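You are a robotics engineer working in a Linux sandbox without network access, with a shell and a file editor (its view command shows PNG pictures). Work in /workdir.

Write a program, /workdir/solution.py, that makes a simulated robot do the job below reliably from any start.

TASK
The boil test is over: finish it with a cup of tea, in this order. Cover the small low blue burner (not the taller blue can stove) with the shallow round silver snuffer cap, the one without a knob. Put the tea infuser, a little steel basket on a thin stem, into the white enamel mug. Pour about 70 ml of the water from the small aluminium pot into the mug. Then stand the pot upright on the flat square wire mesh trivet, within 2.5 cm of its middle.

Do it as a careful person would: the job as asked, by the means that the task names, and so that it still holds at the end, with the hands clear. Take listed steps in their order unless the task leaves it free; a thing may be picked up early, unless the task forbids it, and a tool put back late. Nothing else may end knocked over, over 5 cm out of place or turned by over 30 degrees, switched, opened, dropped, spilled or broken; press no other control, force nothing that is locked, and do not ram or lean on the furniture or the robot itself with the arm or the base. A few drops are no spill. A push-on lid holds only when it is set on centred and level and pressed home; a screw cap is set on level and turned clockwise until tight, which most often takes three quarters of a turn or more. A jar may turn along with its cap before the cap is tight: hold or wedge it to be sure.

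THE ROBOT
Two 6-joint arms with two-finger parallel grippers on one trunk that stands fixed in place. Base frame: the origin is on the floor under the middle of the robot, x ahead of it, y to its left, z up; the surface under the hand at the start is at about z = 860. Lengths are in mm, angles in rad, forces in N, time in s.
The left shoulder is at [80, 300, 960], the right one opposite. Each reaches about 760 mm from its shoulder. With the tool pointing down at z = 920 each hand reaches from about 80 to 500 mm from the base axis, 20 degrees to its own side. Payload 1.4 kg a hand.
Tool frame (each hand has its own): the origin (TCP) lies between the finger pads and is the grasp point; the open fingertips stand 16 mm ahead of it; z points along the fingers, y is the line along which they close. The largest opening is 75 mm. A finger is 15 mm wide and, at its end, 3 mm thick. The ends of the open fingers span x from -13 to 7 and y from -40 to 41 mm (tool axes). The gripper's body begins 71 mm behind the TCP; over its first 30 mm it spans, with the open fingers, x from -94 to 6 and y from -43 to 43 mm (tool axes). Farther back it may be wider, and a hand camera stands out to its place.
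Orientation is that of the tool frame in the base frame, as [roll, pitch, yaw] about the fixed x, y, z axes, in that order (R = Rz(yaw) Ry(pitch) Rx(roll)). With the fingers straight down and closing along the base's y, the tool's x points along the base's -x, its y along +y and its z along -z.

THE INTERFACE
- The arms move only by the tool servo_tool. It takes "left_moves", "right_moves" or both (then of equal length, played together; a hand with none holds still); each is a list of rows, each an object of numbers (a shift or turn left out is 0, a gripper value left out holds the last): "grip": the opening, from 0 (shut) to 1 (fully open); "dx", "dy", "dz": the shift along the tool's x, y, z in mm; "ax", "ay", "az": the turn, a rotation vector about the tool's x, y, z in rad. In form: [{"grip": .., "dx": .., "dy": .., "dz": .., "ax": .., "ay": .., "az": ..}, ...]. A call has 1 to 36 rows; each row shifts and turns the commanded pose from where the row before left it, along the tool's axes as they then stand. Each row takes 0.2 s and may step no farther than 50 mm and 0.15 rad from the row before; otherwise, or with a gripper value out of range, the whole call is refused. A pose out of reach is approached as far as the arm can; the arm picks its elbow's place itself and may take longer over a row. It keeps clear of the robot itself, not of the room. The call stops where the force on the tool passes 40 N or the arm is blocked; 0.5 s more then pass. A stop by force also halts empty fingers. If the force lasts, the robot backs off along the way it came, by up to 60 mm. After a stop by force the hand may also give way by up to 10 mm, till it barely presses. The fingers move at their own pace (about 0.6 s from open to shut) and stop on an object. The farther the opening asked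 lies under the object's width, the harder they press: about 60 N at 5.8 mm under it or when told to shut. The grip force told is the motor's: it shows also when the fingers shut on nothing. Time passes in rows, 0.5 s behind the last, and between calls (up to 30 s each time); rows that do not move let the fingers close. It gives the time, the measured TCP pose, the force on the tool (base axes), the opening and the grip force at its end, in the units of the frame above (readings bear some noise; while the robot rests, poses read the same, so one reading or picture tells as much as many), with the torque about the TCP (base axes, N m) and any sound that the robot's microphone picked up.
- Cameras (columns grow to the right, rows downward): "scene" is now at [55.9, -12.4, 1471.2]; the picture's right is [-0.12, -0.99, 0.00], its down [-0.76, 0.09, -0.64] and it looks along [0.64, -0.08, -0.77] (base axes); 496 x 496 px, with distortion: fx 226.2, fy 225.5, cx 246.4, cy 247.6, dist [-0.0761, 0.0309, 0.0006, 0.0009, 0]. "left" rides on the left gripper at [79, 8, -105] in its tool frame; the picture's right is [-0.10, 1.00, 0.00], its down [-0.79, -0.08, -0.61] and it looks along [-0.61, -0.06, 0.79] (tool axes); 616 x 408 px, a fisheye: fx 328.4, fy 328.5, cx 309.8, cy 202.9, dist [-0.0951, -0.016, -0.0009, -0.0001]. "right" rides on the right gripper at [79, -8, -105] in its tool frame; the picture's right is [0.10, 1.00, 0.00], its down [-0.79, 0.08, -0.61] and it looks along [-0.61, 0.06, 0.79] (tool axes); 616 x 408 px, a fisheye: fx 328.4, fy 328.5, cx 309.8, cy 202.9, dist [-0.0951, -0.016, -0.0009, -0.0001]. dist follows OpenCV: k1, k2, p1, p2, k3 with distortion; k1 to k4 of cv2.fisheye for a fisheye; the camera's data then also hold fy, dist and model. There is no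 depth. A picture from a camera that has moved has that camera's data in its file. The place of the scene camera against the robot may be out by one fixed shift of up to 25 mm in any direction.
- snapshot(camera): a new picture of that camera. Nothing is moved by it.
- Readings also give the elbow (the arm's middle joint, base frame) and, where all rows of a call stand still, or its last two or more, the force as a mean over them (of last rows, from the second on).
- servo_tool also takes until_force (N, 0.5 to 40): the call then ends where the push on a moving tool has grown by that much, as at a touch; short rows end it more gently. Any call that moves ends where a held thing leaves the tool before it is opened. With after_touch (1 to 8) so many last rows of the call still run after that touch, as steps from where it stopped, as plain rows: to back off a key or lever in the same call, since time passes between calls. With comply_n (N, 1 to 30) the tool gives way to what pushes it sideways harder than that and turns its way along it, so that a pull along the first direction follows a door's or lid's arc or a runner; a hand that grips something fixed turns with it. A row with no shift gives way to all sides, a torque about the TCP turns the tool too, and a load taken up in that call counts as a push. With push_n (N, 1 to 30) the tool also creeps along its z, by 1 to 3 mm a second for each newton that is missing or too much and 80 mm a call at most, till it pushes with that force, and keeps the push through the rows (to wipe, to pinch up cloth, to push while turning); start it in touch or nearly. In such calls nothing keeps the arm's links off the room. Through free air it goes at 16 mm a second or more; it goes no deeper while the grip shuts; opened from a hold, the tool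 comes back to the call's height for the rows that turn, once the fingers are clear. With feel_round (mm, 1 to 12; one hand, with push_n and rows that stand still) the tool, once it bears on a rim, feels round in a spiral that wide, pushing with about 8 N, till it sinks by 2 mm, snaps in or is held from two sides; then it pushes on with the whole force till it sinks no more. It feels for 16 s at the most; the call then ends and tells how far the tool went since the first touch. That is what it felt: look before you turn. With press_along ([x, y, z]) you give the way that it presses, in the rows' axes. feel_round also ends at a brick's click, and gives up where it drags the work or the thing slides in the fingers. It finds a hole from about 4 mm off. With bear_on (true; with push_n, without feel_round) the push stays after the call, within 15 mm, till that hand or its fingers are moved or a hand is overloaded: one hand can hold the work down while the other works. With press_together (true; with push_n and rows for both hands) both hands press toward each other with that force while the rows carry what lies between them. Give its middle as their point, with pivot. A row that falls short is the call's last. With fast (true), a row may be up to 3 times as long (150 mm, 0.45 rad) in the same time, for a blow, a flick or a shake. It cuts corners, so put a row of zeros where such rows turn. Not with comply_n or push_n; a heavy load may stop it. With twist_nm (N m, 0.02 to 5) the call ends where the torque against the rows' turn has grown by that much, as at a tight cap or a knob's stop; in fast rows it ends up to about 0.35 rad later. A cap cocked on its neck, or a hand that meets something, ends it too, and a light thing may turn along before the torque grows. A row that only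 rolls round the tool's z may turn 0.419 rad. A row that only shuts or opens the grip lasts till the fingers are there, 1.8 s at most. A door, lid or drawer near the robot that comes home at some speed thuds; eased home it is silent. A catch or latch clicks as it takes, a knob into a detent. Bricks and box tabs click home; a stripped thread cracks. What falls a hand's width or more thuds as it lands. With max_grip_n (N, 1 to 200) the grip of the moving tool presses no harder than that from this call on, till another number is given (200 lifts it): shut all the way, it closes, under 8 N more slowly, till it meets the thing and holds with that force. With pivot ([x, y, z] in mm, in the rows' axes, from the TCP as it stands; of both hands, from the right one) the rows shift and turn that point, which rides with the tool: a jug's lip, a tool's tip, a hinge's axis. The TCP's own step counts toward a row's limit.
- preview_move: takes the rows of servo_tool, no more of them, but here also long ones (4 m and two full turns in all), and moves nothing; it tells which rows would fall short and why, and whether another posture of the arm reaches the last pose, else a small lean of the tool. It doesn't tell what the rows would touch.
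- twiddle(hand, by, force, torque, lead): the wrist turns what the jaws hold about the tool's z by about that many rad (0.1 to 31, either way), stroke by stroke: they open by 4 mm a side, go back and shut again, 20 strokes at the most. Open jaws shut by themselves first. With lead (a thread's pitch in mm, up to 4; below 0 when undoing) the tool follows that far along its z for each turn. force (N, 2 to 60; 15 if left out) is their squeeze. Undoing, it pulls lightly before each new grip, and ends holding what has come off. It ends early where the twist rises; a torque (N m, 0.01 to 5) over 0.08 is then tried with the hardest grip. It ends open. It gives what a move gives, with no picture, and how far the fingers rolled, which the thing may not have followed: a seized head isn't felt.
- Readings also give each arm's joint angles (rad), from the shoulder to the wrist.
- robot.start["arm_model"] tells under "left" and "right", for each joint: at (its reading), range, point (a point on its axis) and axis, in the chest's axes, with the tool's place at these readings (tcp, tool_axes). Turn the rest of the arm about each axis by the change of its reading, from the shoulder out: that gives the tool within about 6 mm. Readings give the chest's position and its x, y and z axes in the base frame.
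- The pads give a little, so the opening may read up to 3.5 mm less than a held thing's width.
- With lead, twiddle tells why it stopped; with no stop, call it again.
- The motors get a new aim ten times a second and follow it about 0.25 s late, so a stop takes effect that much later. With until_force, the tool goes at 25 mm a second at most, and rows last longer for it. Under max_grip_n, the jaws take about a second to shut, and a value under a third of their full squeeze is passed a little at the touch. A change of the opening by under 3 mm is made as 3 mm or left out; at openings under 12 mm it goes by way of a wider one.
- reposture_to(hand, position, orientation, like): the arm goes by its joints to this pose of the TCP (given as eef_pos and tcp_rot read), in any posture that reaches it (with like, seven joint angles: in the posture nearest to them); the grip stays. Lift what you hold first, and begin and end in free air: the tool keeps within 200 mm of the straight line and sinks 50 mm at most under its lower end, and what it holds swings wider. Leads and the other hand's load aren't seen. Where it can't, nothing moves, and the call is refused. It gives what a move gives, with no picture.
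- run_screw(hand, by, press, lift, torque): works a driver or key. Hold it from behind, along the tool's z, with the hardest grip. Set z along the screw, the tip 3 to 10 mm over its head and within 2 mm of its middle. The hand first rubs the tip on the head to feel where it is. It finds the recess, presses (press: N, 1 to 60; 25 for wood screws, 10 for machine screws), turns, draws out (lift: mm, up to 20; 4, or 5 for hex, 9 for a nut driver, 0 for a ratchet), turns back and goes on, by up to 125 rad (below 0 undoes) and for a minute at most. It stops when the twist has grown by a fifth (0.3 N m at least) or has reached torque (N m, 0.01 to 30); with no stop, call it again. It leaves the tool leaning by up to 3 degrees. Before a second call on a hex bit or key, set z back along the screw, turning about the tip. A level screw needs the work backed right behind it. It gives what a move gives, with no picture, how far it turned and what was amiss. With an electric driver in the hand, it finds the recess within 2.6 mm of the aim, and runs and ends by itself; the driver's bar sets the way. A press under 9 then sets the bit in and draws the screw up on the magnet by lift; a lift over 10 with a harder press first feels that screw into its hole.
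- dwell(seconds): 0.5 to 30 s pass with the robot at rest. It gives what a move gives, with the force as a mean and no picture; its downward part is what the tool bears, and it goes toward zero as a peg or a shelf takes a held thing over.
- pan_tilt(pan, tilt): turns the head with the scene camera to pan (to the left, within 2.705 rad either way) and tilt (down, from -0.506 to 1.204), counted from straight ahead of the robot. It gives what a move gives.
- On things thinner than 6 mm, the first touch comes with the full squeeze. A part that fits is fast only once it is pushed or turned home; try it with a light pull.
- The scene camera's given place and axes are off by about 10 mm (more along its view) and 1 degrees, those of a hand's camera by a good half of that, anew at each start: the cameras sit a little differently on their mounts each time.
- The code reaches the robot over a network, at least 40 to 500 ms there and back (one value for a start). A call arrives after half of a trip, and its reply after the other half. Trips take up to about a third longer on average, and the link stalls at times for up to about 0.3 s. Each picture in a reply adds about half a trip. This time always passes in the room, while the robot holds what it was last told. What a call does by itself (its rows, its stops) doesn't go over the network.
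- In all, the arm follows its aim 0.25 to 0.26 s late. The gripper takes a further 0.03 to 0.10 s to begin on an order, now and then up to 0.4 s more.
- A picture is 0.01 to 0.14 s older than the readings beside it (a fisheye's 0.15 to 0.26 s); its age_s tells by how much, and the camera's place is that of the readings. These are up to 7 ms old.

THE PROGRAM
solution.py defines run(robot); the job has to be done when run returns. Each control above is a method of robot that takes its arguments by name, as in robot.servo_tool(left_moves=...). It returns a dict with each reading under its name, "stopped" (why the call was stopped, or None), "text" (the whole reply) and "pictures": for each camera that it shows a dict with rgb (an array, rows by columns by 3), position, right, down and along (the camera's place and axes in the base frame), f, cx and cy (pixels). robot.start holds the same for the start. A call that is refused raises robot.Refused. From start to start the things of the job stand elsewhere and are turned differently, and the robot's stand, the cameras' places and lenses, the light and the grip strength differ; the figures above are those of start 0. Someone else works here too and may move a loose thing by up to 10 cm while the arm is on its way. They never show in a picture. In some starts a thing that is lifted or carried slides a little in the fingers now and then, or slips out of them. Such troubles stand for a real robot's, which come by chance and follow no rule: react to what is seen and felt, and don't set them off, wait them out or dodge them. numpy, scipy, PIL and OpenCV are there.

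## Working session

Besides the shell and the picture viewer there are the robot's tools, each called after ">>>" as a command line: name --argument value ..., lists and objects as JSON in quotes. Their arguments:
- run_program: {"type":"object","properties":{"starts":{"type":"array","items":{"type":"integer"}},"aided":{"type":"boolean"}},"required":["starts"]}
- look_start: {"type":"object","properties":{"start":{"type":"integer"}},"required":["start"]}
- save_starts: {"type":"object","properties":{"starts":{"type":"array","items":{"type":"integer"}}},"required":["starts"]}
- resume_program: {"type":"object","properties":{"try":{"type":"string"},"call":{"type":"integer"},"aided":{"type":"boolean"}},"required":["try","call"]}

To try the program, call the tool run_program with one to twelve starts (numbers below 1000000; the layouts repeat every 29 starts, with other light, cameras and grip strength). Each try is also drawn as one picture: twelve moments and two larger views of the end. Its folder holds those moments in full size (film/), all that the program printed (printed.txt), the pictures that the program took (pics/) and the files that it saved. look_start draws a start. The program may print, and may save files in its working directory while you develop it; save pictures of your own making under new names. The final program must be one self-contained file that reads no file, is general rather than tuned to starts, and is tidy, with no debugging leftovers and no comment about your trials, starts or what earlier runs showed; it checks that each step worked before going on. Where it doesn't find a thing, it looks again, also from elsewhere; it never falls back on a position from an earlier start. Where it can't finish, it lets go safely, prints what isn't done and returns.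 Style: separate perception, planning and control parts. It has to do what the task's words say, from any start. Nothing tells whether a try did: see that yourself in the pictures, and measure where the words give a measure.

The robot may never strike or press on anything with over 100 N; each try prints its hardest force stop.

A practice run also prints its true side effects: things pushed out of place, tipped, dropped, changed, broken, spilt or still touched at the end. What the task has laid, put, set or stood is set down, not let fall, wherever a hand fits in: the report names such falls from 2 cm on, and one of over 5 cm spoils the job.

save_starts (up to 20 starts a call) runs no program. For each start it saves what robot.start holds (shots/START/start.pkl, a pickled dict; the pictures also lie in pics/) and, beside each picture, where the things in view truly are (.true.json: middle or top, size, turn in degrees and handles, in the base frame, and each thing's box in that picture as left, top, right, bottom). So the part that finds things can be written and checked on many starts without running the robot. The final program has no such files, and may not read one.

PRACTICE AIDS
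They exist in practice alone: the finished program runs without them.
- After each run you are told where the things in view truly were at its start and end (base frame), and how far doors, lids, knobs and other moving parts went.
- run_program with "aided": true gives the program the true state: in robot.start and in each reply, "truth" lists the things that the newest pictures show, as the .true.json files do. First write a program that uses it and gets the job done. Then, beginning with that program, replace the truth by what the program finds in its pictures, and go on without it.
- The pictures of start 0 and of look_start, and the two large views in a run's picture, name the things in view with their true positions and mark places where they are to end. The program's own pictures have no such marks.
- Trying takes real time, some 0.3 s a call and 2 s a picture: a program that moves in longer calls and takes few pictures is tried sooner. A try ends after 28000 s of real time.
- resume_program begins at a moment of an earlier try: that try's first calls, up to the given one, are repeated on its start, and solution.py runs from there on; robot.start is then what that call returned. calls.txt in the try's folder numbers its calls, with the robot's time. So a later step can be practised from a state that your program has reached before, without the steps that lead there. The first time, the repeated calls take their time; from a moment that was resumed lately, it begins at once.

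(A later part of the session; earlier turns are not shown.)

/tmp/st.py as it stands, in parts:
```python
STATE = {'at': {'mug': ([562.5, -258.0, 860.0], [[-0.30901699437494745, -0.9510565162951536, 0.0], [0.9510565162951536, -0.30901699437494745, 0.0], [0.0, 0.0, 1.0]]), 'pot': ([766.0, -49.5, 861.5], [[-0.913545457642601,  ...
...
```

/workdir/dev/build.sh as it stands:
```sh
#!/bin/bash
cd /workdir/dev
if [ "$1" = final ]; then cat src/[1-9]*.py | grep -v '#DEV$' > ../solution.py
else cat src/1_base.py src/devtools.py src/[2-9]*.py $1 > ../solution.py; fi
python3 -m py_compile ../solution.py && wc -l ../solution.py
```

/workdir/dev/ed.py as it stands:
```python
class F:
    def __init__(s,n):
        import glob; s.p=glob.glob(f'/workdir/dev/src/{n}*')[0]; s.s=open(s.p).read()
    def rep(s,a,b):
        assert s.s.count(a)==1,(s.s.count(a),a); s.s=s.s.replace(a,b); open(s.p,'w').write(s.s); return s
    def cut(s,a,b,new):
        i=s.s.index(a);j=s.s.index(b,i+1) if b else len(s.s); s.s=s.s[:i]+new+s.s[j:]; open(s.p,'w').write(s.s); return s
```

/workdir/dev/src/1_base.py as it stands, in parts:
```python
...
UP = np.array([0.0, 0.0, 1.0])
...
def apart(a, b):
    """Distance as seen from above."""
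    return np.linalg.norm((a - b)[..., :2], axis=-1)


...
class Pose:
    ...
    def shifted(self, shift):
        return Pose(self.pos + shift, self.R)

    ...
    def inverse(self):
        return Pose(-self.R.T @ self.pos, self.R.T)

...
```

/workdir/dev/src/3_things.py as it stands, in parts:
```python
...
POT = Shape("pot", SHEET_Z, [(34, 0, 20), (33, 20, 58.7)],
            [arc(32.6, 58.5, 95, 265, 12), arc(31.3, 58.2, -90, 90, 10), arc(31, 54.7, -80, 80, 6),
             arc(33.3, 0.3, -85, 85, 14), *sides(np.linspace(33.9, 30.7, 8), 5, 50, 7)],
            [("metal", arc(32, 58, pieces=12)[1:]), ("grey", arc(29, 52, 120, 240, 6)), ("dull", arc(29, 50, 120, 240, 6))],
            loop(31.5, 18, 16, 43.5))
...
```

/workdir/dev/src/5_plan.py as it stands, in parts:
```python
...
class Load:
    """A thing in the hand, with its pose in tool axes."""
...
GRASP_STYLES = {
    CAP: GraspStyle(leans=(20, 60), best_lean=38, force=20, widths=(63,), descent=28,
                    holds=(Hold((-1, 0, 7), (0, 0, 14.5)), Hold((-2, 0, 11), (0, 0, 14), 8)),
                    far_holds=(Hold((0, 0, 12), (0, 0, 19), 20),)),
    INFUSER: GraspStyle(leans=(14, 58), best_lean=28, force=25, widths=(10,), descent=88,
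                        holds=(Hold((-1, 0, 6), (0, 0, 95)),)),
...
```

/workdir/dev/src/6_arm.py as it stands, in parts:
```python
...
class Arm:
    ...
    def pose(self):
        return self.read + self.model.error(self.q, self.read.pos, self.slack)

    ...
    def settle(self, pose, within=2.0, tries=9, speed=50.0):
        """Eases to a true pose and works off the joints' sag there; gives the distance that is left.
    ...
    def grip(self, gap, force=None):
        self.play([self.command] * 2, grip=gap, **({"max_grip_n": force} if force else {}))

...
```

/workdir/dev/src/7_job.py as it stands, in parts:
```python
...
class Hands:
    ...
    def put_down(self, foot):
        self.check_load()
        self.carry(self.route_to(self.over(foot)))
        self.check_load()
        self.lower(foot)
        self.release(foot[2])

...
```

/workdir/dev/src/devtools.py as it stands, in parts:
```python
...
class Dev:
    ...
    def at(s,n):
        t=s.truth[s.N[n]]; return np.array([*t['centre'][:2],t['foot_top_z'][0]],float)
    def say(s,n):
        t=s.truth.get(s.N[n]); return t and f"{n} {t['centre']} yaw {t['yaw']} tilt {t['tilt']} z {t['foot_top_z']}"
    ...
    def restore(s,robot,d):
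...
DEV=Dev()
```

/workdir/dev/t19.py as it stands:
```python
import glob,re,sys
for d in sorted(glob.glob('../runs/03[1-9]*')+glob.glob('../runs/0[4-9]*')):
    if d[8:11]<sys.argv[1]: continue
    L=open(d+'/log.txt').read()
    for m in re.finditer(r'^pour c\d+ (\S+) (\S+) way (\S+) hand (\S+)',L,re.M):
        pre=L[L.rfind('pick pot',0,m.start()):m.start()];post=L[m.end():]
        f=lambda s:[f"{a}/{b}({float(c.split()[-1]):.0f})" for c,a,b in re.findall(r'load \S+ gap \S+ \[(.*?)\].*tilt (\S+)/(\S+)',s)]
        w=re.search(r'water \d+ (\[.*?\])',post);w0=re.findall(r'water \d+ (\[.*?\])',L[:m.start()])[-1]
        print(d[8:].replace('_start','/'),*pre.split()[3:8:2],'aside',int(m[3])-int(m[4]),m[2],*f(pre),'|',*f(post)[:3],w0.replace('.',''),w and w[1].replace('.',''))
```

>>> run_program --starts '[2,4,5,6]' --aided true

```text
start 2: the program ran to its end; ended at 466 s after 225 calls; force stops 0; side effects: none; picture: runs/039_start2/film.png
truly, at the start (base frame, mm): silver snuffer cap middle [693.0, 229.0, 871.0], turned -57.0 degrees; small blue burner middle [656.0, 140.0, 873.0], turned 167.0 degrees; steel tea infuser middle [499.0, 216.0, 912.0], turned 125.0 degrees; enamel mug middle [513.0, -174.0, 900.0], turned 161.0 degrees; aluminium pot middle [664.0, -11.0, 891.0], turned -83.0 degrees; mesh trivet top top [495.0, 80.0, 862.0], turned -90.0 degrees; square mesh trivet middle [495.0, 80.0, 861.0], turned -90.0 degrees; teaspoon middle [605.0, -450.0, 867.0], turned -87.0 degrees; scale tare button middle [693.0, -215.0, 876.0], slid to -0.0 (shut 0.0, open 2.0); scale power button middle [669.0, -132.0, 876.0], slid to -0.0 (shut 0.0, open 2.0); lighter trigger middle [617.0, 540.0, 881.0], slid to -0.0 (shut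 0.0, open 3.0); green long lighter middle [619.0, 513.0, 870.0], turned -86.0 degrees; white bottle cap middle [740.0, -295.0, 867.0], turned -90.0 degrees; aluminium heat sheet middle [694.0, 80.0, 861.0], turned -90.0 degrees; black digital scale middle [736.0, -157.0, 869.0], turned -74.0 degrees; aluminium pot lid middle [745.0, 455.0, 870.0], turned -90.0 degrees
truly, at the end (base frame, mm): silver snuffer cap middle [658.0, 139.0, 879.0], turned -35.0 degrees; small blue burner middle [656.0, 140.0, 873.0], turned 167.0 degrees; steel tea infuser middle [515.0, -180.0, 916.0], turned 89.0 degrees; enamel mug middle [513.0, -174.0, 900.0], turned 161.0 degrees; aluminium pot middle [499.0, 79.0, 891.0], turned -68.0 degrees; teaspoon middle [605.0, -450.0, 867.0], turned -87.0 degrees; green long lighter middle [619.0, 513.0, 870.0], turned -86.0 degrees; sponge middle [640.0, -615.0, 876.0]; square mesh trivet middle [495.0, 80.0, 861.0], turned -90.0 degrees
truly, parts that move: scale tare button slides from 0 (shut) to 2 (open) mm: -0 at the start, -0 to -0 on the way, -0 at the end; scale power button slides from 0 (shut) to 2 (open) mm: -0 at the start, -0 to -0 on the way, -0 at the end; lighter trigger slides from 0 (shut) to 3 (open) mm: -0 at the start, -0 to -0 on the way, -0 at the end; stopwatch start button slides from 0 (shut) to 2 (open) mm: -0 at the start, -0 to -0 on the way, -0 at the end; thermometer power button slides from 0 (shut) to 2 (open) mm: -0 at the start, -0 to -0 on the way, -0 at the end

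start 4: the program ran to its end; ended at 562 s after 271 calls; force stops 0; side effects: none; picture: runs/039_start4/film.png
truly, at the start (base frame, mm): silver snuffer cap middle [626.0, 174.0, 871.0], turned -172.0 degrees; small blue burner middle [628.0, 45.0, 873.0], turned -80.0 degrees; steel tea infuser middle [382.0, 184.0, 912.0], turned -81.0 degrees; enamel mug middle [440.0, -160.0, 900.0], turned -108.0 degrees; aluminium pot middle [720.0, -56.0, 891.0], turned -17.0 degrees; mesh trivet top top [495.0, 30.0, 862.0], turned -90.0 degrees; square mesh trivet middle [495.0, 30.0, 861.0], turned -90.0 degrees; lighter trigger middle [617.0, 490.0, 881.0], slid to -0.0 (shut 0.0, open 3.0); scale power button middle [669.0, -182.0, 876.0], slid to -0.0 (shut 0.0, open 2.0); scale tare button middle [693.0, -265.0, 876.0], slid to -0.0 (shut 0.0, open 2.0); green long lighter middle [619.0, 463.0, 870.0], turned -86.0 degrees; teaspoon middle [605.0, -500.0, 867.0], turned -87.0 degrees; white bottle cap middle [740.0, -345.0, 867.0], turned -90.0 degrees; black digital scale middle [736.0, -207.0, 869.0], turned -74.0 degrees; aluminium pot lid middle [745.0, 405.0, 870.0], turned -90.0 degrees; stopwatch start button middle [717.0, 492.0, 878.0], slid to -0.0 (shut 0.0, open 2.0)
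truly, at the end (base frame, mm): silver snuffer cap middle [629.0, 44.0, 879.0], turned 177.0 degrees; small blue burner middle [628.0, 45.0, 873.0], turned -79.0 degrees; steel tea infuser middle [429.0, -151.0, 916.0], turned -115.0 degrees; enamel mug middle [440.0, -160.0, 900.0], turned -108.0 degrees; aluminium pot middle [491.0, 33.0, 891.0], turned 38.0 degrees; mesh trivet top top [495.0, 30.0, 862.0], turned -90.0 degrees; lighter trigger middle [617.0, 490.0, 881.0], slid to -0.0 (shut 0.0, open 3.0); teaspoon middle [605.0, -500.0, 867.0], turned -87.0 degrees; green long lighter middle [619.0, 463.0, 870.0], turned -86.0 degrees; sponge middle [640.0, -665.0, 876.0]
truly, parts that move: lighter trigger slides from 0 (shut) to 3 (open) mm: -0 at the start, -0 to -0 on the way, -0 at the end; scale power button slides from 0 (shut) to 2 (open) mm: -0 at the start, -0 to -0 on the way, -0 at the end; scale tare button slides from 0 (shut) to 2 (open) mm: -0 at the start, -0 to -0 on the way, -0 at the end; stopwatch start button slides from 0 (shut) to 2 (open) mm: -0 at the start, -0 to -0 on the way, -0 at the end; stopwatch reset button slides from 0 (shut) to 2 (open) mm: -0 at the start, -0 to -0 on the way, -0 at the end

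start 5: the program ran to its end; ended at 520 s after 219 calls; force stops 0; side effects: none; picture: runs/039_start5/film.png
truly, at the start (base frame, mm): silver snuffer cap middle [625.0, 105.0, 871.0], turned 62.0 degrees; small blue burner middle [646.0, 13.0, 873.0], turned -89.0 degrees; steel tea infuser middle [358.0, 122.0, 912.0], turned 79.0 degrees; enamel mug middle [383.0, -279.0, 900.0], turned -166.0 degrees; aluminium pot middle [667.0, -93.0, 891.0], turned 49.0 degrees; mesh trivet top top [495.0, -20.0, 862.0], turned -90.0 degrees; scale power button middle [669.0, -232.0, 876.0], slid to -0.0 (shut 0.0, open 2.0); scale tare button middle [693.0, -315.0, 876.0], slid to -0.0 (shut 0.0, open 2.0); black digital scale middle [736.0, -257.0, 869.0], turned -74.0 degrees; white bottle cap middle [740.0, -395.0, 867.0], turned -90.0 degrees; green long lighter middle [619.0, 413.0, 870.0], turned -86.0 degrees; square mesh trivet middle [495.0, -20.0, 861.0], turned -90.0 degrees; teaspoon middle [605.0, -550.0, 867.0], turned -87.0 degrees; aluminium heat sheet middle [694.0, -20.0, 861.0], turned -90.0 degrees; stopwatch start button middle [717.0, 442.0, 878.0], slid to -0.0 (shut 0.0, open 2.0); aluminium pot lid middle [745.0, 355.0, 870.0], turned -90.0 degrees
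truly, at the end (base frame, mm): silver snuffer cap middle [643.0, 17.0, 879.0], turned 55.0 degrees; small blue burner middle [646.0, 13.0, 873.0], turned -89.0 degrees; steel tea infuser middle [381.0, -276.0, 916.0], turned 30.0 degrees; enamel mug middle [383.0, -279.0, 900.0], turned -166.0 degrees; aluminium pot middle [490.0, -17.0, 891.0], turned 64.0 degrees; mesh trivet top top [495.0, -20.0, 862.0], turned -90.0 degrees; lighter trigger middle [617.0, 440.0, 881.0], slid to -0.0 (shut 0.0, open 3.0); green long lighter middle [619.0, 413.0, 870.0], turned -86.0 degrees; teaspoon middle [605.0, -550.0, 867.0], turned -87.0 degrees
truly, parts that move: scale power button slides from 0 (shut) to 2 (open) mm: -0 at the start, -0 to -0 on the way, -0 at the end; scale tare button slides from 0 (shut) to 2 (open) mm: -0 at the start, -0 to -0 on the way, -0 at the end; stopwatch start button slides from 0 (shut) to 2 (open) mm: -0 at the start, -0 to -0 on the way, -0 at the end; thermometer power button slides from 0 (shut) to 2 (open) mm: -0 at the start, -0 to -0 on the way, -0 at the end; lighter trigger slides from 0 (shut) to 3 (open) mm: -0 at the start, -0 to -0 on the way, -0 at the end; stopwatch reset button slides from 0 (shut) to 2 (open) mm: -0 at the start, -0 to -0 on the way, -0 at the end

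start 6: the program ran to its end; ended at 457 s after 218 calls; force stops 0; side effects: none; picture: runs/039_start6/film.png
truly, at the start (base frame, mm): silver snuffer cap middle [648.0, 71.0, 871.0], turned -111.0 degrees; small blue burner middle [629.0, -50.0, 873.0], turned -123.0 degrees; steel tea infuser middle [418.0, 114.0, 912.0], turned 30.0 degrees; enamel mug middle [392.0, -263.0, 900.0], turned 71.0 degrees; aluminium pot middle [621.0, -149.0, 891.0], turned -141.0 degrees; mesh trivet top top [495.0, -70.0, 862.0], turned -90.0 degrees; scale power button middle [669.0, -282.0, 876.0], slid to -0.0 (shut 0.0, open 2.0); scale tare button middle [693.0, -365.0, 876.0], slid to -0.0 (shut 0.0, open 2.0); square mesh trivet middle [495.0, -70.0, 861.0], turned -90.0 degrees; black digital scale middle [736.0, -307.0, 869.0], turned -74.0 degrees; green long lighter middle [619.0, 363.0, 870.0], turned -86.0 degrees; white bottle cap middle [740.0, -445.0, 867.0], turned -90.0 degrees; aluminium heat sheet middle [694.0, -70.0, 861.0], turned -90.0 degrees; teaspoon middle [605.0, -600.0, 867.0], turned -87.0 degrees; aluminium pot lid middle [745.0, 305.0, 870.0], turned -90.0 degrees; grey stopwatch middle [735.0, 400.0, 868.0], turned -102.0 degrees
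truly, at the end (base frame, mm): silver snuffer cap middle [628.0, -51.0, 879.0], turned -121.0 degrees; small blue burner middle [629.0, -50.0, 873.0], turned -123.0 degrees; steel tea infuser middle [376.0, -276.0, 916.0], turned -15.0 degrees; enamel mug middle [392.0, -263.0, 900.0], turned 71.0 degrees; aluminium pot middle [503.0, -73.0, 891.0], turned -133.0 degrees; mesh trivet top top [495.0, -70.0, 862.0], turned -90.0 degrees; lighter trigger middle [617.0, 390.0, 881.0], slid to -0.0 (shut 0.0, open 3.0); green long lighter middle [619.0, 363.0, 870.0], turned -86.0 degrees; teaspoon middle [605.0, -600.0, 867.0], turned -87.0 degrees; scale power button middle [669.0, -282.0, 876.0], slid to -0.0 (shut 0.0, open 2.0)
truly, parts that move: scale power button slides from 0 (shut) to 2 (open) mm: -0 at the start, -0 to -0 on the way, -0 at the end; scale tare button slides from 0 (shut) to 2 (open) mm: -0 at the start, -0 to -0 on the way, -0 at the end; lighter trigger slides from 0 (shut) to 3 (open) mm: -0 at the start, -0 to -0 on the way, -0 at the end; stopwatch start button slides from 0 (shut) to 2 (open) mm: -0 at the start, -0 to -0 on the way, -0 at the end; stopwatch reset button slides from 0 (shut) to 2 (open) mm: -0 at the start, -0 to -0 on the way, -0 at the end
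```

```bash
cd /workdir/dev && python3 sm.py 039; python3 t19.py 039
```

```text
## 039_start2 search 0.65 0.73 0.74 0.63 0.57 0.82 unlocated 0 mount 0.97 0.95
  cap c46 left l46 s-20 (24,24,13) r.78 c.89[-5,1,2] END [2.08 0.07 8.] bur 0.00
  infuser c91 left l54 s0 (13,14,26) r.60 v22L.65[-6,-1,1,0,0] v23L.65[1,0,-5,0,0] END 0.71
  w3 [92. 89. 89.] pot c143 right l54 s0 (24,24,8) r.63[5,4,2] pour c163 36.8 81.5 way 89 hand 45 cost 23 c.52 w7 [14. 20. 15.] END tri 0.73 [0 0] [0.16 -1.87 2.] POURED 72 USE 629 MB 76 s cpu 466 s 225 calls
## 039_start4 search 0.61 0.68 0.78 0.67 0.59 0.83 unlocated 0 mount 0.98 0.99
  cap c46 left l44 s0 (24,24,6) r.72[7,-1,0] c.90 END [2.27 -1.05 8.] bur 0.00
  infuser c94 right l38 s0 (24,24,10) r.80 END 0.70
  w3 [95. 96. 83.] shift pot [660. -100. 860.] pot c144 right l60 s0 (24,24,39) r.62 STOP 162 right [656.6 -103.6 947.] t: 337.1 SETBACK 162 the right arm stopped: stopped in row 9 (right hand): the held thing left the tool; the commanded  w3 [92. 89. 87.] pot c186 right l54 s-35 (24,24,27) r.69 pour c215 36.7 81.3 way 87 hand 43 cost 6 c.54[-1,-8,0] w3 [20. 20. 22.] END tri 0.66 [1 1] [-0.58 -1.92 2.] POURED 69 USE 678 MB 79 s cpu 562 s 271 calls
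## 039_start5 search 0.64 0.71 0.80 0.63 0.57 0.83 unlocated 0 mount 0.94 0.99
  cap c46 left l52 s0 (13,14,22) r.70 c.78 END [0.08 2.16 8.] bur 0.00
  infuser c96 right l28 s0 (24,24,0) r.71 END 0.80
  w3 [92. 93. 92.] pot c144 right l50 s0 (24,24,4) r.46 pour c168 36.2 80.3 way 78 hand 34 cost 8 c.55 w3 [22. 17. 23.] END tri 0.74 [0 -2] [-0.2 0.68 2.] POURED 69 USE 636 MB 69 s cpu 519 s 219 calls
## 039_start6 search 0.59 0.73 0.79 0.63 0.65 0.79 unlocated 0 mount 0.95 0.99
  cap c46 left l50 s0 (24,14,20) r.78 c.85 END [1.66 0.15 8.] bur 0.00
  infuser c93 right l34 s0 (24,24,6) r.71 END 0.75
  w3 [95. 95. 97.] pot c142 right l46 s5 (24,24,14) r.61 pour c166 34.8 77.9 way 68 hand 24 cost 19 c.63 w3 [25. 23. 21.] END tri 0.79 [0 1] [4.05 0.36 2.] POURED 72 USE 644 MB 66 s cpu 457 s 218 calls
039/2 right 54 0 aside 44 81.5 0.4/1(0) 0.3/0(0) | 36.0/36(0) 37.3/37(0) 0.9/1(0) [92 89 89] [14 20 15]
039/4 right 54 -35 aside 44 81.3 0.2/0(0) 0.2/0(0) | 37.0/37(0) 36.6/36(0) 0.6/1(0) [92 89 87] [20 20 22]
039/5 right 50 0 aside 44 80.3 0.4/1(0) 0.1/0(0) | 35.5/35(0) 35.6/36(0) 1.0/1(0) [92 93 92] [22 17 23]
039/6 right 46 5 aside 44 77.9 0.9/1(0) 0.1/0(0) | 34.9/34(0) 33.2/33(0) 0.8/0(0) [95 95 97] [25 23 21]
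```

```bash
cd /workdir/dev && cat resume.sh; head -c 600 x8.py; echo; sed -n '/^pick pot c144/,/SETBACK/p' ../runs/039_start4/log.txt | grep -v '^left' | cut -c1-200; python3 - <<'E'
import pickle
for l in pickle.load(open('/workdir/runs/039_start4/lag.pkl','rb')):
    if 148<l[5]<165: print(l[5],l[0],len(l[1]),l[3],l[4],l[7].round(1))
E
```

```text
#!/bin/bash
# resume.sh run call experiment.py
cd /workdir/dev
python3 -c "
import pickle;print('STATE =',pickle.load(open('/workdir/runs/$1/states.pkl','rb'))[$2])" > /tmp/st.py
cat $3 >> /tmp/st.py; ./build.sh /tmp/st.py
def _run(robot):
    J=DEV.job=DEV.restore(robot,STATE);H=J.hands
    H.take(POT,J.can_serve(80*DEG));H.check_load();print(DEV.say('pot'))

pick pot c144 right lean 60 swing 0 (24, 24, 39)
   settle 6.2 5.8 [-0.9  0.4  0.3] 0.4 sag 9.6
  v30 ready 0.62 [2.34 1.12 1.19] vs truth [2.3 0.4 1. ] tilt 0.0/0
   settle -15.2 -6.0 [0.1 0.6 1. ] 0.1 sag -7.3
   settle 2.5 [0.6 0.6 1.6] 0.3 sag -5.3
  shut 62.7 [ 0.28  0.05 -1.7 ] lag [-1.88 -1.05 -3.33] vs truth [ 1.3 -0.6  1. ] tilt 0.0/0
   settle 13.4 7.7 [0.1 0.4 3.1] 0.7 sag 11.6
  v31 load 0.57 gap 62.7 [-0.   0.6  1.6  0.   0. ] vs truth [2.7 0.8 0.7] tilt 0.5/0
  STOP 162 right [ 656.6 -103.6  947. ] t: 337.1
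right_eef_pos: [651.4, -100.6, 964.6]
right_tcp_rot: [-3.055, 1.127, -2.373]
right_force: [-1.2, 0.1, -0.4]
righ
SETBACK 162 the right arm stopped: stopped in row 9 (right hand): the held thing left the tool; the commanded pose is now the measured one
149 right 1 313.1 False [671.  -73.4 964.8]
151 right 8 315.8 False [689.  -67.2 971.5]
152 right 7 317.9 False [688.9 -66.  962.7]
153 right 6 319.8 False [688.4 -65.8 955.4]
154 right 8 322.1 False [706.7 -59.  942.9]
155 right 6 323.9 False [706.2 -59.6 943.8]
156 right 2 325.7 False [707.  -58.9 943.7]
157 right 7 327.8 True [702.5 -60.8 946.6]
158 right 7 329.9 True [705.2 -60.  952.8]
159 right 6 331.7 True [706.9 -59.  957.6]
160 right 1 332.7 True [706.9 -59.  957.6]
162 right 9 337.1 True [ 651.4 -100.6  964.6]
163 right 3 338.4 True [ 651.4 -100.6  964.7]
164 right 1 339.2 False [ 654.6 -100.2  969.6]
```

```bash
cd /workdir/dev && cat > x9.py <<'E'
FORCE=60
def _run(robot):
    J=DEV.job=DEV.restore(robot,STATE);H=J.hands;arm=H.arm
    tool=arm.pose;seen=J.at[POT].shifted([2.3,1.1,1.2])
    arm.grip(0,FORCE);print('shut',arm.gap,arm.reply['right_grip_force'])
    held=arm.pose.inverse()@seen
    arm.load=H.first_hold=Load(POT,Pose(held.pos*[1,0,1],held.R));H.rest=seen
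    arm.settle(tool.shifted(15*UP),within=4)
    try: H.put_down(np.array([660.,-100,860]))
    except Setback as s: print('SETBACK',s)
    print(DEV.say('pot'))
E
./resume.sh 039_start4 155 x9.py
```

```text
1996 ../solution.py
```

>>> resume_program --try "039_start4" --call 156 --aided true

```text
start 4: the program ran to its end; ended at 344 s after 10 calls; force stops 0; side effects: none; picture: runs/040_start4/film.png
truly, at the start (base frame, mm): silver snuffer cap middle [626.0, 174.0, 871.0], turned -172.0 degrees; small blue burner middle [628.0, 45.0, 873.0], turned -80.0 degrees; steel tea infuser middle [382.0, 184.0, 912.0], turned -81.0 degrees; enamel mug middle [440.0, -160.0, 900.0], turned -108.0 degrees; aluminium pot middle [720.0, -56.0, 891.0], turned -17.0 degrees; mesh trivet top top [495.0, 30.0, 862.0], turned -90.0 degrees; square mesh trivet middle [495.0, 30.0, 861.0], turned -90.0 degrees; lighter trigger middle [617.0, 490.0, 881.0], slid to -0.0 (shut 0.0, open 3.0); scale power button middle [669.0, -182.0, 876.0], slid to -0.0 (shut 0.0, open 2.0); scale tare button middle [693.0, -265.0, 876.0], slid to -0.0 (shut 0.0, open 2.0); green long lighter middle [619.0, 463.0, 870.0], turned -86.0 degrees; teaspoon middle [605.0, -500.0, 867.0], turned -87.0 degrees; white bottle cap middle [740.0, -345.0, 867.0], turned -90.0 degrees; black digital scale middle [736.0, -207.0, 869.0], turned -74.0 degrees; aluminium pot lid middle [745.0, 405.0, 870.0], turned -90.0 degrees; stopwatch start button middle [717.0, 492.0, 878.0], slid to -0.0 (shut 0.0, open 2.0)
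truly, at the end (base frame, mm): silver snuffer cap middle [629.0, 44.0, 879.0], turned 177.0 degrees; small blue burner middle [628.0, 45.0, 873.0], turned -79.0 degrees; steel tea infuser middle [429.0, -151.0, 916.0], turned -115.0 degrees; enamel mug middle [440.0, -160.0, 900.0], turned -108.0 degrees; aluminium pot middle [673.0, -90.0, 891.0], turned -9.0 degrees; mesh trivet top top [495.0, 30.0, 862.0], turned -90.0 degrees; scale power button middle [669.0, -182.0, 876.0], slid to -0.0 (shut 0.0, open 2.0); black digital scale middle [736.0, -207.0, 869.0], turned -74.0 degrees; aluminium heat sheet middle [694.0, 29.0, 861.0], turned -90.0 degrees; scale tare button middle [693.0, -265.0, 876.0], slid to -0.0 (shut 0.0, open 2.0); clear water bottle middle [852.0, -71.0, 958.0], turned -90.0 degrees; small mesh pot stand middle [739.0, 68.0, 880.0], turned -62.0 degrees; braided probe lead middle [863.0, -88.0, 937.0]; thermometer probe middle [856.0, -78.0, 981.0], turned -90.0 degrees; square mesh trivet middle [495.0, 30.0, 861.0], turned -90.0 degrees; dark weighing dish middle [853.0, -181.0, 875.0], turned -90.0 degrees
truly, parts that move: lighter trigger slides from 0 (shut) to 3 (open) mm: -0 at the start, -0 to -0 on the way, -0 at the end; scale power button slides from 0 (shut) to 2 (open) mm: -0 at the start, -0 to -0 on the way, -0 at the end; scale tare button slides from 0 (shut) to 2 (open) mm: -0 at the start, -0 to -0 on the way, -0 at the end; stopwatch start button slides from 0 (shut) to 2 (open) mm: -0 at the start, -0 to -0 on the way, -0 at the end; stopwatch reset button slides from 0 (shut) to 2 (open) mm: -0 at the start, -0 to -0 on the way, -0 at the end
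```

```bash
grep -v '^left' /workdir/runs/040*/log.txt | cut -c1-200
```

```text
shut 62.7 55.9
   settle 12.7 3.9 10.3 5.4 4.1 [-0.3 -0.7  2.9] 0.6 sag 23.8
  v0 load 0.60 gap 62.7 [0.5 0.5 2.3 0.  0. ] vs truth [ 4.8 -1.1  2. ] tilt 0.6/1
  STOP 10 right [ 654.8 -103.   961.2] t: 343.6
right_eef_pos: [649.4, -100.0, 978.9]
right_tcp_rot: [-3.046, 1.139, -2.363]
right_force: [-0.7, -0.1, 0.1]
righ
SETBACK the right arm stopped: stopped in row 9 (right hand): the held thing left the tool; the commanded pose is now the measured one
pot [673.0, -90.0, 891.0] yaw -9.0 tilt 0 z [862.0, 920.0]
USE 278 MB 2 s cpu 344 s 10 calls
```

```bash
cd /workdir/dev && sed -i 's/^FORCE=.*/FORCE=20/' x9.py && ./resume.sh 039_start4 155 x9.py
```

```text
1996 ../solution.py
```

>>> resume_program --try "039_start4" --call 156 --aided true

```text
start 4: the program ran to its end; ended at 371 s after 27 calls; force stops 0; side effects: none; picture: runs/041_start4/film.png
truly, at the start (base frame, mm): silver snuffer cap middle [626.0, 174.0, 871.0], turned -172.0 degrees; small blue burner middle [628.0, 45.0, 873.0], turned -80.0 degrees; steel tea infuser middle [382.0, 184.0, 912.0], turned -81.0 degrees; enamel mug middle [440.0, -160.0, 900.0], turned -108.0 degrees; aluminium pot middle [720.0, -56.0, 891.0], turned -17.0 degrees; mesh trivet top top [495.0, 30.0, 862.0], turned -90.0 degrees; square mesh trivet middle [495.0, 30.0, 861.0], turned -90.0 degrees; lighter trigger middle [617.0, 490.0, 881.0], slid to -0.0 (shut 0.0, open 3.0); scale power button middle [669.0, -182.0, 876.0], slid to -0.0 (shut 0.0, open 2.0); scale tare button middle [693.0, -265.0, 876.0], slid to -0.0 (shut 0.0, open 2.0); green long lighter middle [619.0, 463.0, 870.0], turned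 -86.0 degrees; teaspoon middle [605.0, -500.0, 867.0], turned -87.0 degrees; white bottle cap middle [740.0, -345.0, 867.0], turned -90.0 degrees; black digital scale middle [736.0, -207.0, 869.0], turned -74.0 degrees; aluminium pot lid middle [745.0, 405.0, 870.0], turned -90.0 degrees; stopwatch start button middle [717.0, 492.0, 878.0], slid to -0.0 (shut 0.0, open 2.0)
truly, at the end (base frame, mm): silver snuffer cap middle [629.0, 44.0, 879.0], turned 177.0 degrees; small blue burner middle [628.0, 45.0, 873.0], turned -79.0 degrees; steel tea infuser middle [429.0, -151.0, 916.0], turned -115.0 degrees; enamel mug middle [440.0, -160.0, 900.0], turned -108.0 degrees; aluminium pot middle [658.0, -94.0, 891.0], turned -1.0 degrees; mesh trivet top top [495.0, 30.0, 862.0], turned -90.0 degrees; scale power button middle [669.0, -182.0, 876.0], slid to -0.0 (shut 0.0, open 2.0); black digital scale middle [736.0, -207.0, 869.0], turned -74.0 degrees; scale tare button middle [693.0, -265.0, 876.0], slid to -0.0 (shut 0.0, open 2.0); aluminium heat sheet middle [694.0, 29.0, 861.0], turned -90.0 degrees; square mesh trivet middle [495.0, 30.0, 861.0], turned -90.0 degrees; clear water bottle middle [852.0, -71.0, 958.0], turned -90.0 degrees; small mesh pot stand middle [739.0, 68.0, 880.0], turned -62.0 degrees; braided probe lead middle [863.0, -88.0, 937.0]; dark weighing dish middle [853.0, -181.0, 875.0], turned -90.0 degrees; thermometer probe middle [856.0, -78.0, 981.0], turned -90.0 degrees
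truly, parts that move: lighter trigger slides from 0 (shut) to 3 (open) mm: -0 at the start, -0 to -0 on the way, -0 at the end; scale power button slides from 0 (shut) to 2 (open) mm: -0 at the start, -0 to -0 on the way, -0 at the end; scale tare button slides from 0 (shut) to 2 (open) mm: -0 at the start, -0 to -0 on the way, -0 at the end; stopwatch start button slides from 0 (shut) to 2 (open) mm: -0 at the start, -0 to -0 on the way, -0 at the end
```

```bash
grep -v '^left' /workdir/runs/041*/log.txt | cut -c1-200
```

```text
shut 63.0 23.7
   settle 12.9 7.0 4.0 8.1 4.7 5.3 [-0.2 -0.2  1.7] 0.3 sag 28.0
  v0 load 0.58 gap 63.0 [0.8 0.5 2.4 0.  0. ] vs truth [ 4.5 -1.3  1.4] tilt 0.3/0
  v1 load 0.52 gap 62.7 [ 1.4 -3.1  1.4  0.   0. ] vs truth [ 3.2 -0.3  0.8] tilt 0.3/4
   settle -3.7 -3.0 [-0.2  1.1 -1.4] 0.3 sag 22.8
   settle -3.2 -3.3 [ 0.2  0.6 -1.2] 0.3 sag 17.6
   settle -7.1 -4.3 -4.4 [-0.9 -0.8 -4.2] 0.7 sag 5.1
  down [0.95 0.76 3.16] lag [1.29 1.79 1.02]
pot [658.0, -94.0, 891.0] yaw -1.0 tilt 0 z [862.0, 920.0]
USE 300 MB 3 s cpu 371 s 27 calls
```

```bash
cd /workdir/dev && sed -i 's/^FORCE=.*/FORCE=12/' x9.py && ./resume.sh 039_start4 155 x9.py
```

```text
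1996 ../solution.py
```

>>> resume_program --try "039_start4" --call 156 --aided true

```text
start 4: the program ran to its end; ended at 362 s after 22 calls; force stops 0; side effects: none; picture: runs/042_start4/film.png
truly, at the start (base frame, mm): silver snuffer cap middle [626.0, 174.0, 871.0], turned -172.0 degrees; small blue burner middle [628.0, 45.0, 873.0], turned -80.0 degrees; steel tea infuser middle [382.0, 184.0, 912.0], turned -81.0 degrees; enamel mug middle [440.0, -160.0, 900.0], turned -108.0 degrees; aluminium pot middle [720.0, -56.0, 891.0], turned -17.0 degrees; mesh trivet top top [495.0, 30.0, 862.0], turned -90.0 degrees; square mesh trivet middle [495.0, 30.0, 861.0], turned -90.0 degrees; lighter trigger middle [617.0, 490.0, 881.0], slid to -0.0 (shut 0.0, open 3.0); scale power button middle [669.0, -182.0, 876.0], slid to -0.0 (shut 0.0, open 2.0); scale tare button middle [693.0, -265.0, 876.0], slid to -0.0 (shut 0.0, open 2.0); green long lighter middle [619.0, 463.0, 870.0], turned -86.0 degrees; teaspoon middle [605.0, -500.0, 867.0], turned -87.0 degrees; white bottle cap middle [740.0, -345.0, 867.0], turned -90.0 degrees; black digital scale middle [736.0, -207.0, 869.0], turned -74.0 degrees; aluminium pot lid middle [745.0, 405.0, 870.0], turned -90.0 degrees; stopwatch start button middle [717.0, 492.0, 878.0], slid to -0.0 (shut 0.0, open 2.0)
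truly, at the end (base frame, mm): silver snuffer cap middle [629.0, 44.0, 879.0], turned 177.0 degrees; small blue burner middle [628.0, 45.0, 873.0], turned -79.0 degrees; steel tea infuser middle [429.0, -151.0, 916.0], turned -115.0 degrees; enamel mug middle [440.0, -160.0, 900.0], turned -108.0 degrees; aluminium pot middle [658.0, -96.0, 891.0], turned -1.0 degrees; mesh trivet top top [495.0, 30.0, 862.0], turned -90.0 degrees; scale power button middle [669.0, -182.0, 876.0], slid to -0.0 (shut 0.0, open 2.0); black digital scale middle [736.0, -207.0, 869.0], turned -74.0 degrees; scale tare button middle [693.0, -265.0, 876.0], slid to -0.0 (shut 0.0, open 2.0); aluminium heat sheet middle [694.0, 29.0, 861.0], turned -90.0 degrees; square mesh trivet middle [495.0, 30.0, 861.0], turned -90.0 degrees; clear water bottle middle [852.0, -71.0, 958.0], turned -90.0 degrees; small mesh pot stand middle [739.0, 68.0, 880.0], turned -62.0 degrees; braided probe lead middle [863.0, -88.0, 937.0]; dark weighing dish middle [853.0, -181.0, 875.0], turned -90.0 degrees; thermometer probe middle [856.0, -78.0, 981.0], turned -90.0 degrees
truly, parts that move: lighter trigger slides from 0 (shut) to 3 (open) mm: -0 at the start, -0 to -0 on the way, -0 at the end; scale power button slides from 0 (shut) to 2 (open) mm: -0 at the start, -0 to -0 on the way, -0 at the end; scale tare button slides from 0 (shut) to 2 (open) mm: -0 at the start, -0 to -0 on the way, -0 at the end; stopwatch start button slides from 0 (shut) to 2 (open) mm: -0 at the start, -0 to -0 on the way, -0 at the end
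```

```bash
grep -v '^left\|settle' /workdir/runs/042*/log.txt | cut -c1-200; cd /workdir/dev && sed -i 's/^FORCE=.*/FORCE=33/' x9.py && ./resume.sh 039_start4 155 x9.py
```

```text
shut 63.4 13.9
  v0 load 0.56 gap 63.4 [0.8 0.3 2.  0.  0. ] vs truth [ 3.5 -1.3  1.1] tilt 0.7/0
  v1 load 0.60 gap 63.0 [ 0.3 -0.3  1.3  0.   0. ] vs truth [ 2.7  0.6 -0.1] tilt 1.9/1
  down [ 0.39 -0.58  1.92] lag [3.24 1.13 9.43]
pot [658.0, -96.0, 891.0] yaw -1.0 tilt 0 z [862.0, 920.0]
USE 299 MB 3 s cpu 362 s 22 calls
1996 ../solution.py
```

>>> resume_program --try "039_start4" --call 156 --aided true

```text
start 4: the program ran to its end; ended at 334 s after 4 calls; force stops 0; side effects: none; picture: runs/043_start4/film.png
truly, at the start (base frame, mm): silver snuffer cap middle [626.0, 174.0, 871.0], turned -172.0 degrees; small blue burner middle [628.0, 45.0, 873.0], turned -80.0 degrees; steel tea infuser middle [382.0, 184.0, 912.0], turned -81.0 degrees; enamel mug middle [440.0, -160.0, 900.0], turned -108.0 degrees; aluminium pot middle [720.0, -56.0, 891.0], turned -17.0 degrees; mesh trivet top top [495.0, 30.0, 862.0], turned -90.0 degrees; square mesh trivet middle [495.0, 30.0, 861.0], turned -90.0 degrees; lighter trigger middle [617.0, 490.0, 881.0], slid to -0.0 (shut 0.0, open 3.0); scale power button middle [669.0, -182.0, 876.0], slid to -0.0 (shut 0.0, open 2.0); scale tare button middle [693.0, -265.0, 876.0], slid to -0.0 (shut 0.0, open 2.0); green long lighter middle [619.0, 463.0, 870.0], turned -86.0 degrees; teaspoon middle [605.0, -500.0, 867.0], turned -87.0 degrees; white bottle cap middle [740.0, -345.0, 867.0], turned -90.0 degrees; black digital scale middle [736.0, -207.0, 869.0], turned -74.0 degrees; aluminium pot lid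 middle [745.0, 405.0, 870.0], turned -90.0 degrees; stopwatch start button middle [717.0, 492.0, 878.0], slid to -0.0 (shut 0.0, open 2.0)
truly, at the end (base frame, mm): silver snuffer cap middle [629.0, 44.0, 879.0], turned 177.0 degrees; small blue burner middle [628.0, 45.0, 873.0], turned -79.0 degrees; steel tea infuser middle [429.0, -151.0, 916.0], turned -115.0 degrees; enamel mug middle [440.0, -160.0, 900.0], turned -108.0 degrees; aluminium pot middle [721.0, -57.0, 891.0], turned -19.0 degrees; mesh trivet top top [495.0, 30.0, 862.0], turned -90.0 degrees; aluminium heat sheet middle [694.0, 29.0, 861.0], turned -90.0 degrees; clear water bottle middle [852.0, -71.0, 958.0], turned -90.0 degrees; scale power button middle [669.0, -182.0, 876.0], slid to -0.0 (shut 0.0, open 2.0); small mesh pot stand middle [739.0, 68.0, 880.0], turned -62.0 degrees; braided probe lead middle [863.0, -88.0, 937.0]; black digital scale middle [736.0, -207.0, 869.0], turned -74.0 degrees; thermometer probe middle [856.0, -78.0, 981.0], turned -90.0 degrees; dark weighing dish middle [853.0, -181.0, 875.0], turned -90.0 degrees; brass grommet middle [884.0, -123.0, 864.0], turned -90.0 degrees; flat brown burner middle [815.0, 135.0, 867.0], turned -30.0 degrees
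truly, parts that move: lighter trigger slides from 0 (shut) to 3 (open) mm: -0 at the start, -0 to -0 on the way, -0 at the end; scale power button slides from 0 (shut) to 2 (open) mm: -0 at the start, -0 to -0 on the way, -0 at the end; scale tare button slides from 0 (shut) to 2 (open) mm: -0 at the start, -0 to -0 on the way, -0 at the end; stopwatch start button slides from 0 (shut) to 2 (open) mm: -0 at the start, -0 to -0 on the way, -0 at the end
CRASH ol.shifted(15*UP),within=4)
    ~~~~~~~~~~^^^^^^^^^^^^^^^^^^^^^^^^^^^^^^
  File "solution.py", line 1484, in settle
    self.play(self.command.steps_to(goal, self.ROW_TIME * speed) + [goal.shifted(shift) for shift in self.JIGGLE])
    ~~~~~~~~~^^^^^^^^^^^^^^^^^^^^^^^^^^^^^^^^^^^^^^^^^^^^^^^^^^^^^^^^^^^^^^^^^^^^^^^^^^^^^^^^^^^^^^^^^^^^^^^^^^^^^
  File "solution.py", line 1452, in play
    raise Setback(f"the {self.side} arm stopped: {self.stopped}")
<run_path>.Setback: the right arm stopped: stopped in row 4 (right hand): the held thing left the tool; the commanded pose is now the measured one
```

```bash
grep -v '^left\|settle' /workdir/runs/043*/log.txt | cut -c1-200
```

```text
shut 63.0 34.2
  STOP 4 right [717.  -63.7 944.9] t: 333.5
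right_eef_pos: [711.6, -58.2, 963.7]
right_tcp_rot: [-3.138, 1.131, -2.764]
right_force: [-12.6, -3.9, -2.2]
rig
Traceback (most recent call last):
  File "solution.py", line 176, in run
    try: main(s.wrap(robot))
         ~~~~^^^^^^^^^^^^^^^
  File "solution.py", line 1993, in _run
    self.play(self.command.steps_to(goal, self.ROW_TIME * speed) + [goal.shifted(shift) for shift in self.JIGGLE])
    ~~~~~~~~~^^^^^^^^^^^^^^^^^^^^^^^^^^^^^^^^^^^^^^^^^^^^^^^^^^^^^^^^^^^^^^^^^^^^^^^^^^^^^^^^^^^^^^^^^^^^^^^^^^^^^
  File "solution.py", line 1452, in play
    raise Setback(f"the {self.side} arm stopped: {self.stopped}")
<run_path>.Setback: the right arm stopped: stopped in row 4 (right hand): the held thing left the tool; the commanded pose is now the measured one
USE 129 MB 1 s cpu 334 s 4 calls
```

```bash
cd /workdir/dev && python3 - <<'E'
from ed import F
F(5).rep("best_lean=46, force=60,","best_lean=46, force=13,").rep("    force: float\n","    force: float          # gentle, since a hard squeeze drives a tapered thing out of the fingers\n")
F(7).rep('''        arm.grip(0, GRASP_STYLES[shape].force)
''','''        by_handle = apart(tool.pos, seen.pos) > shape.radius
        arm.grip(0, self.HANDLE_FORCE if by_handle else GRASP_STYLES[shape].force)
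''').rep('''(560, 60, 1020, 35, 10, 10)]
''','''(560, 60, 1020, 35, 10, 10)]
    HANDLE_FORCE = 60
''')
E
./build.sh
```

```text
1986 ../solution.py
```

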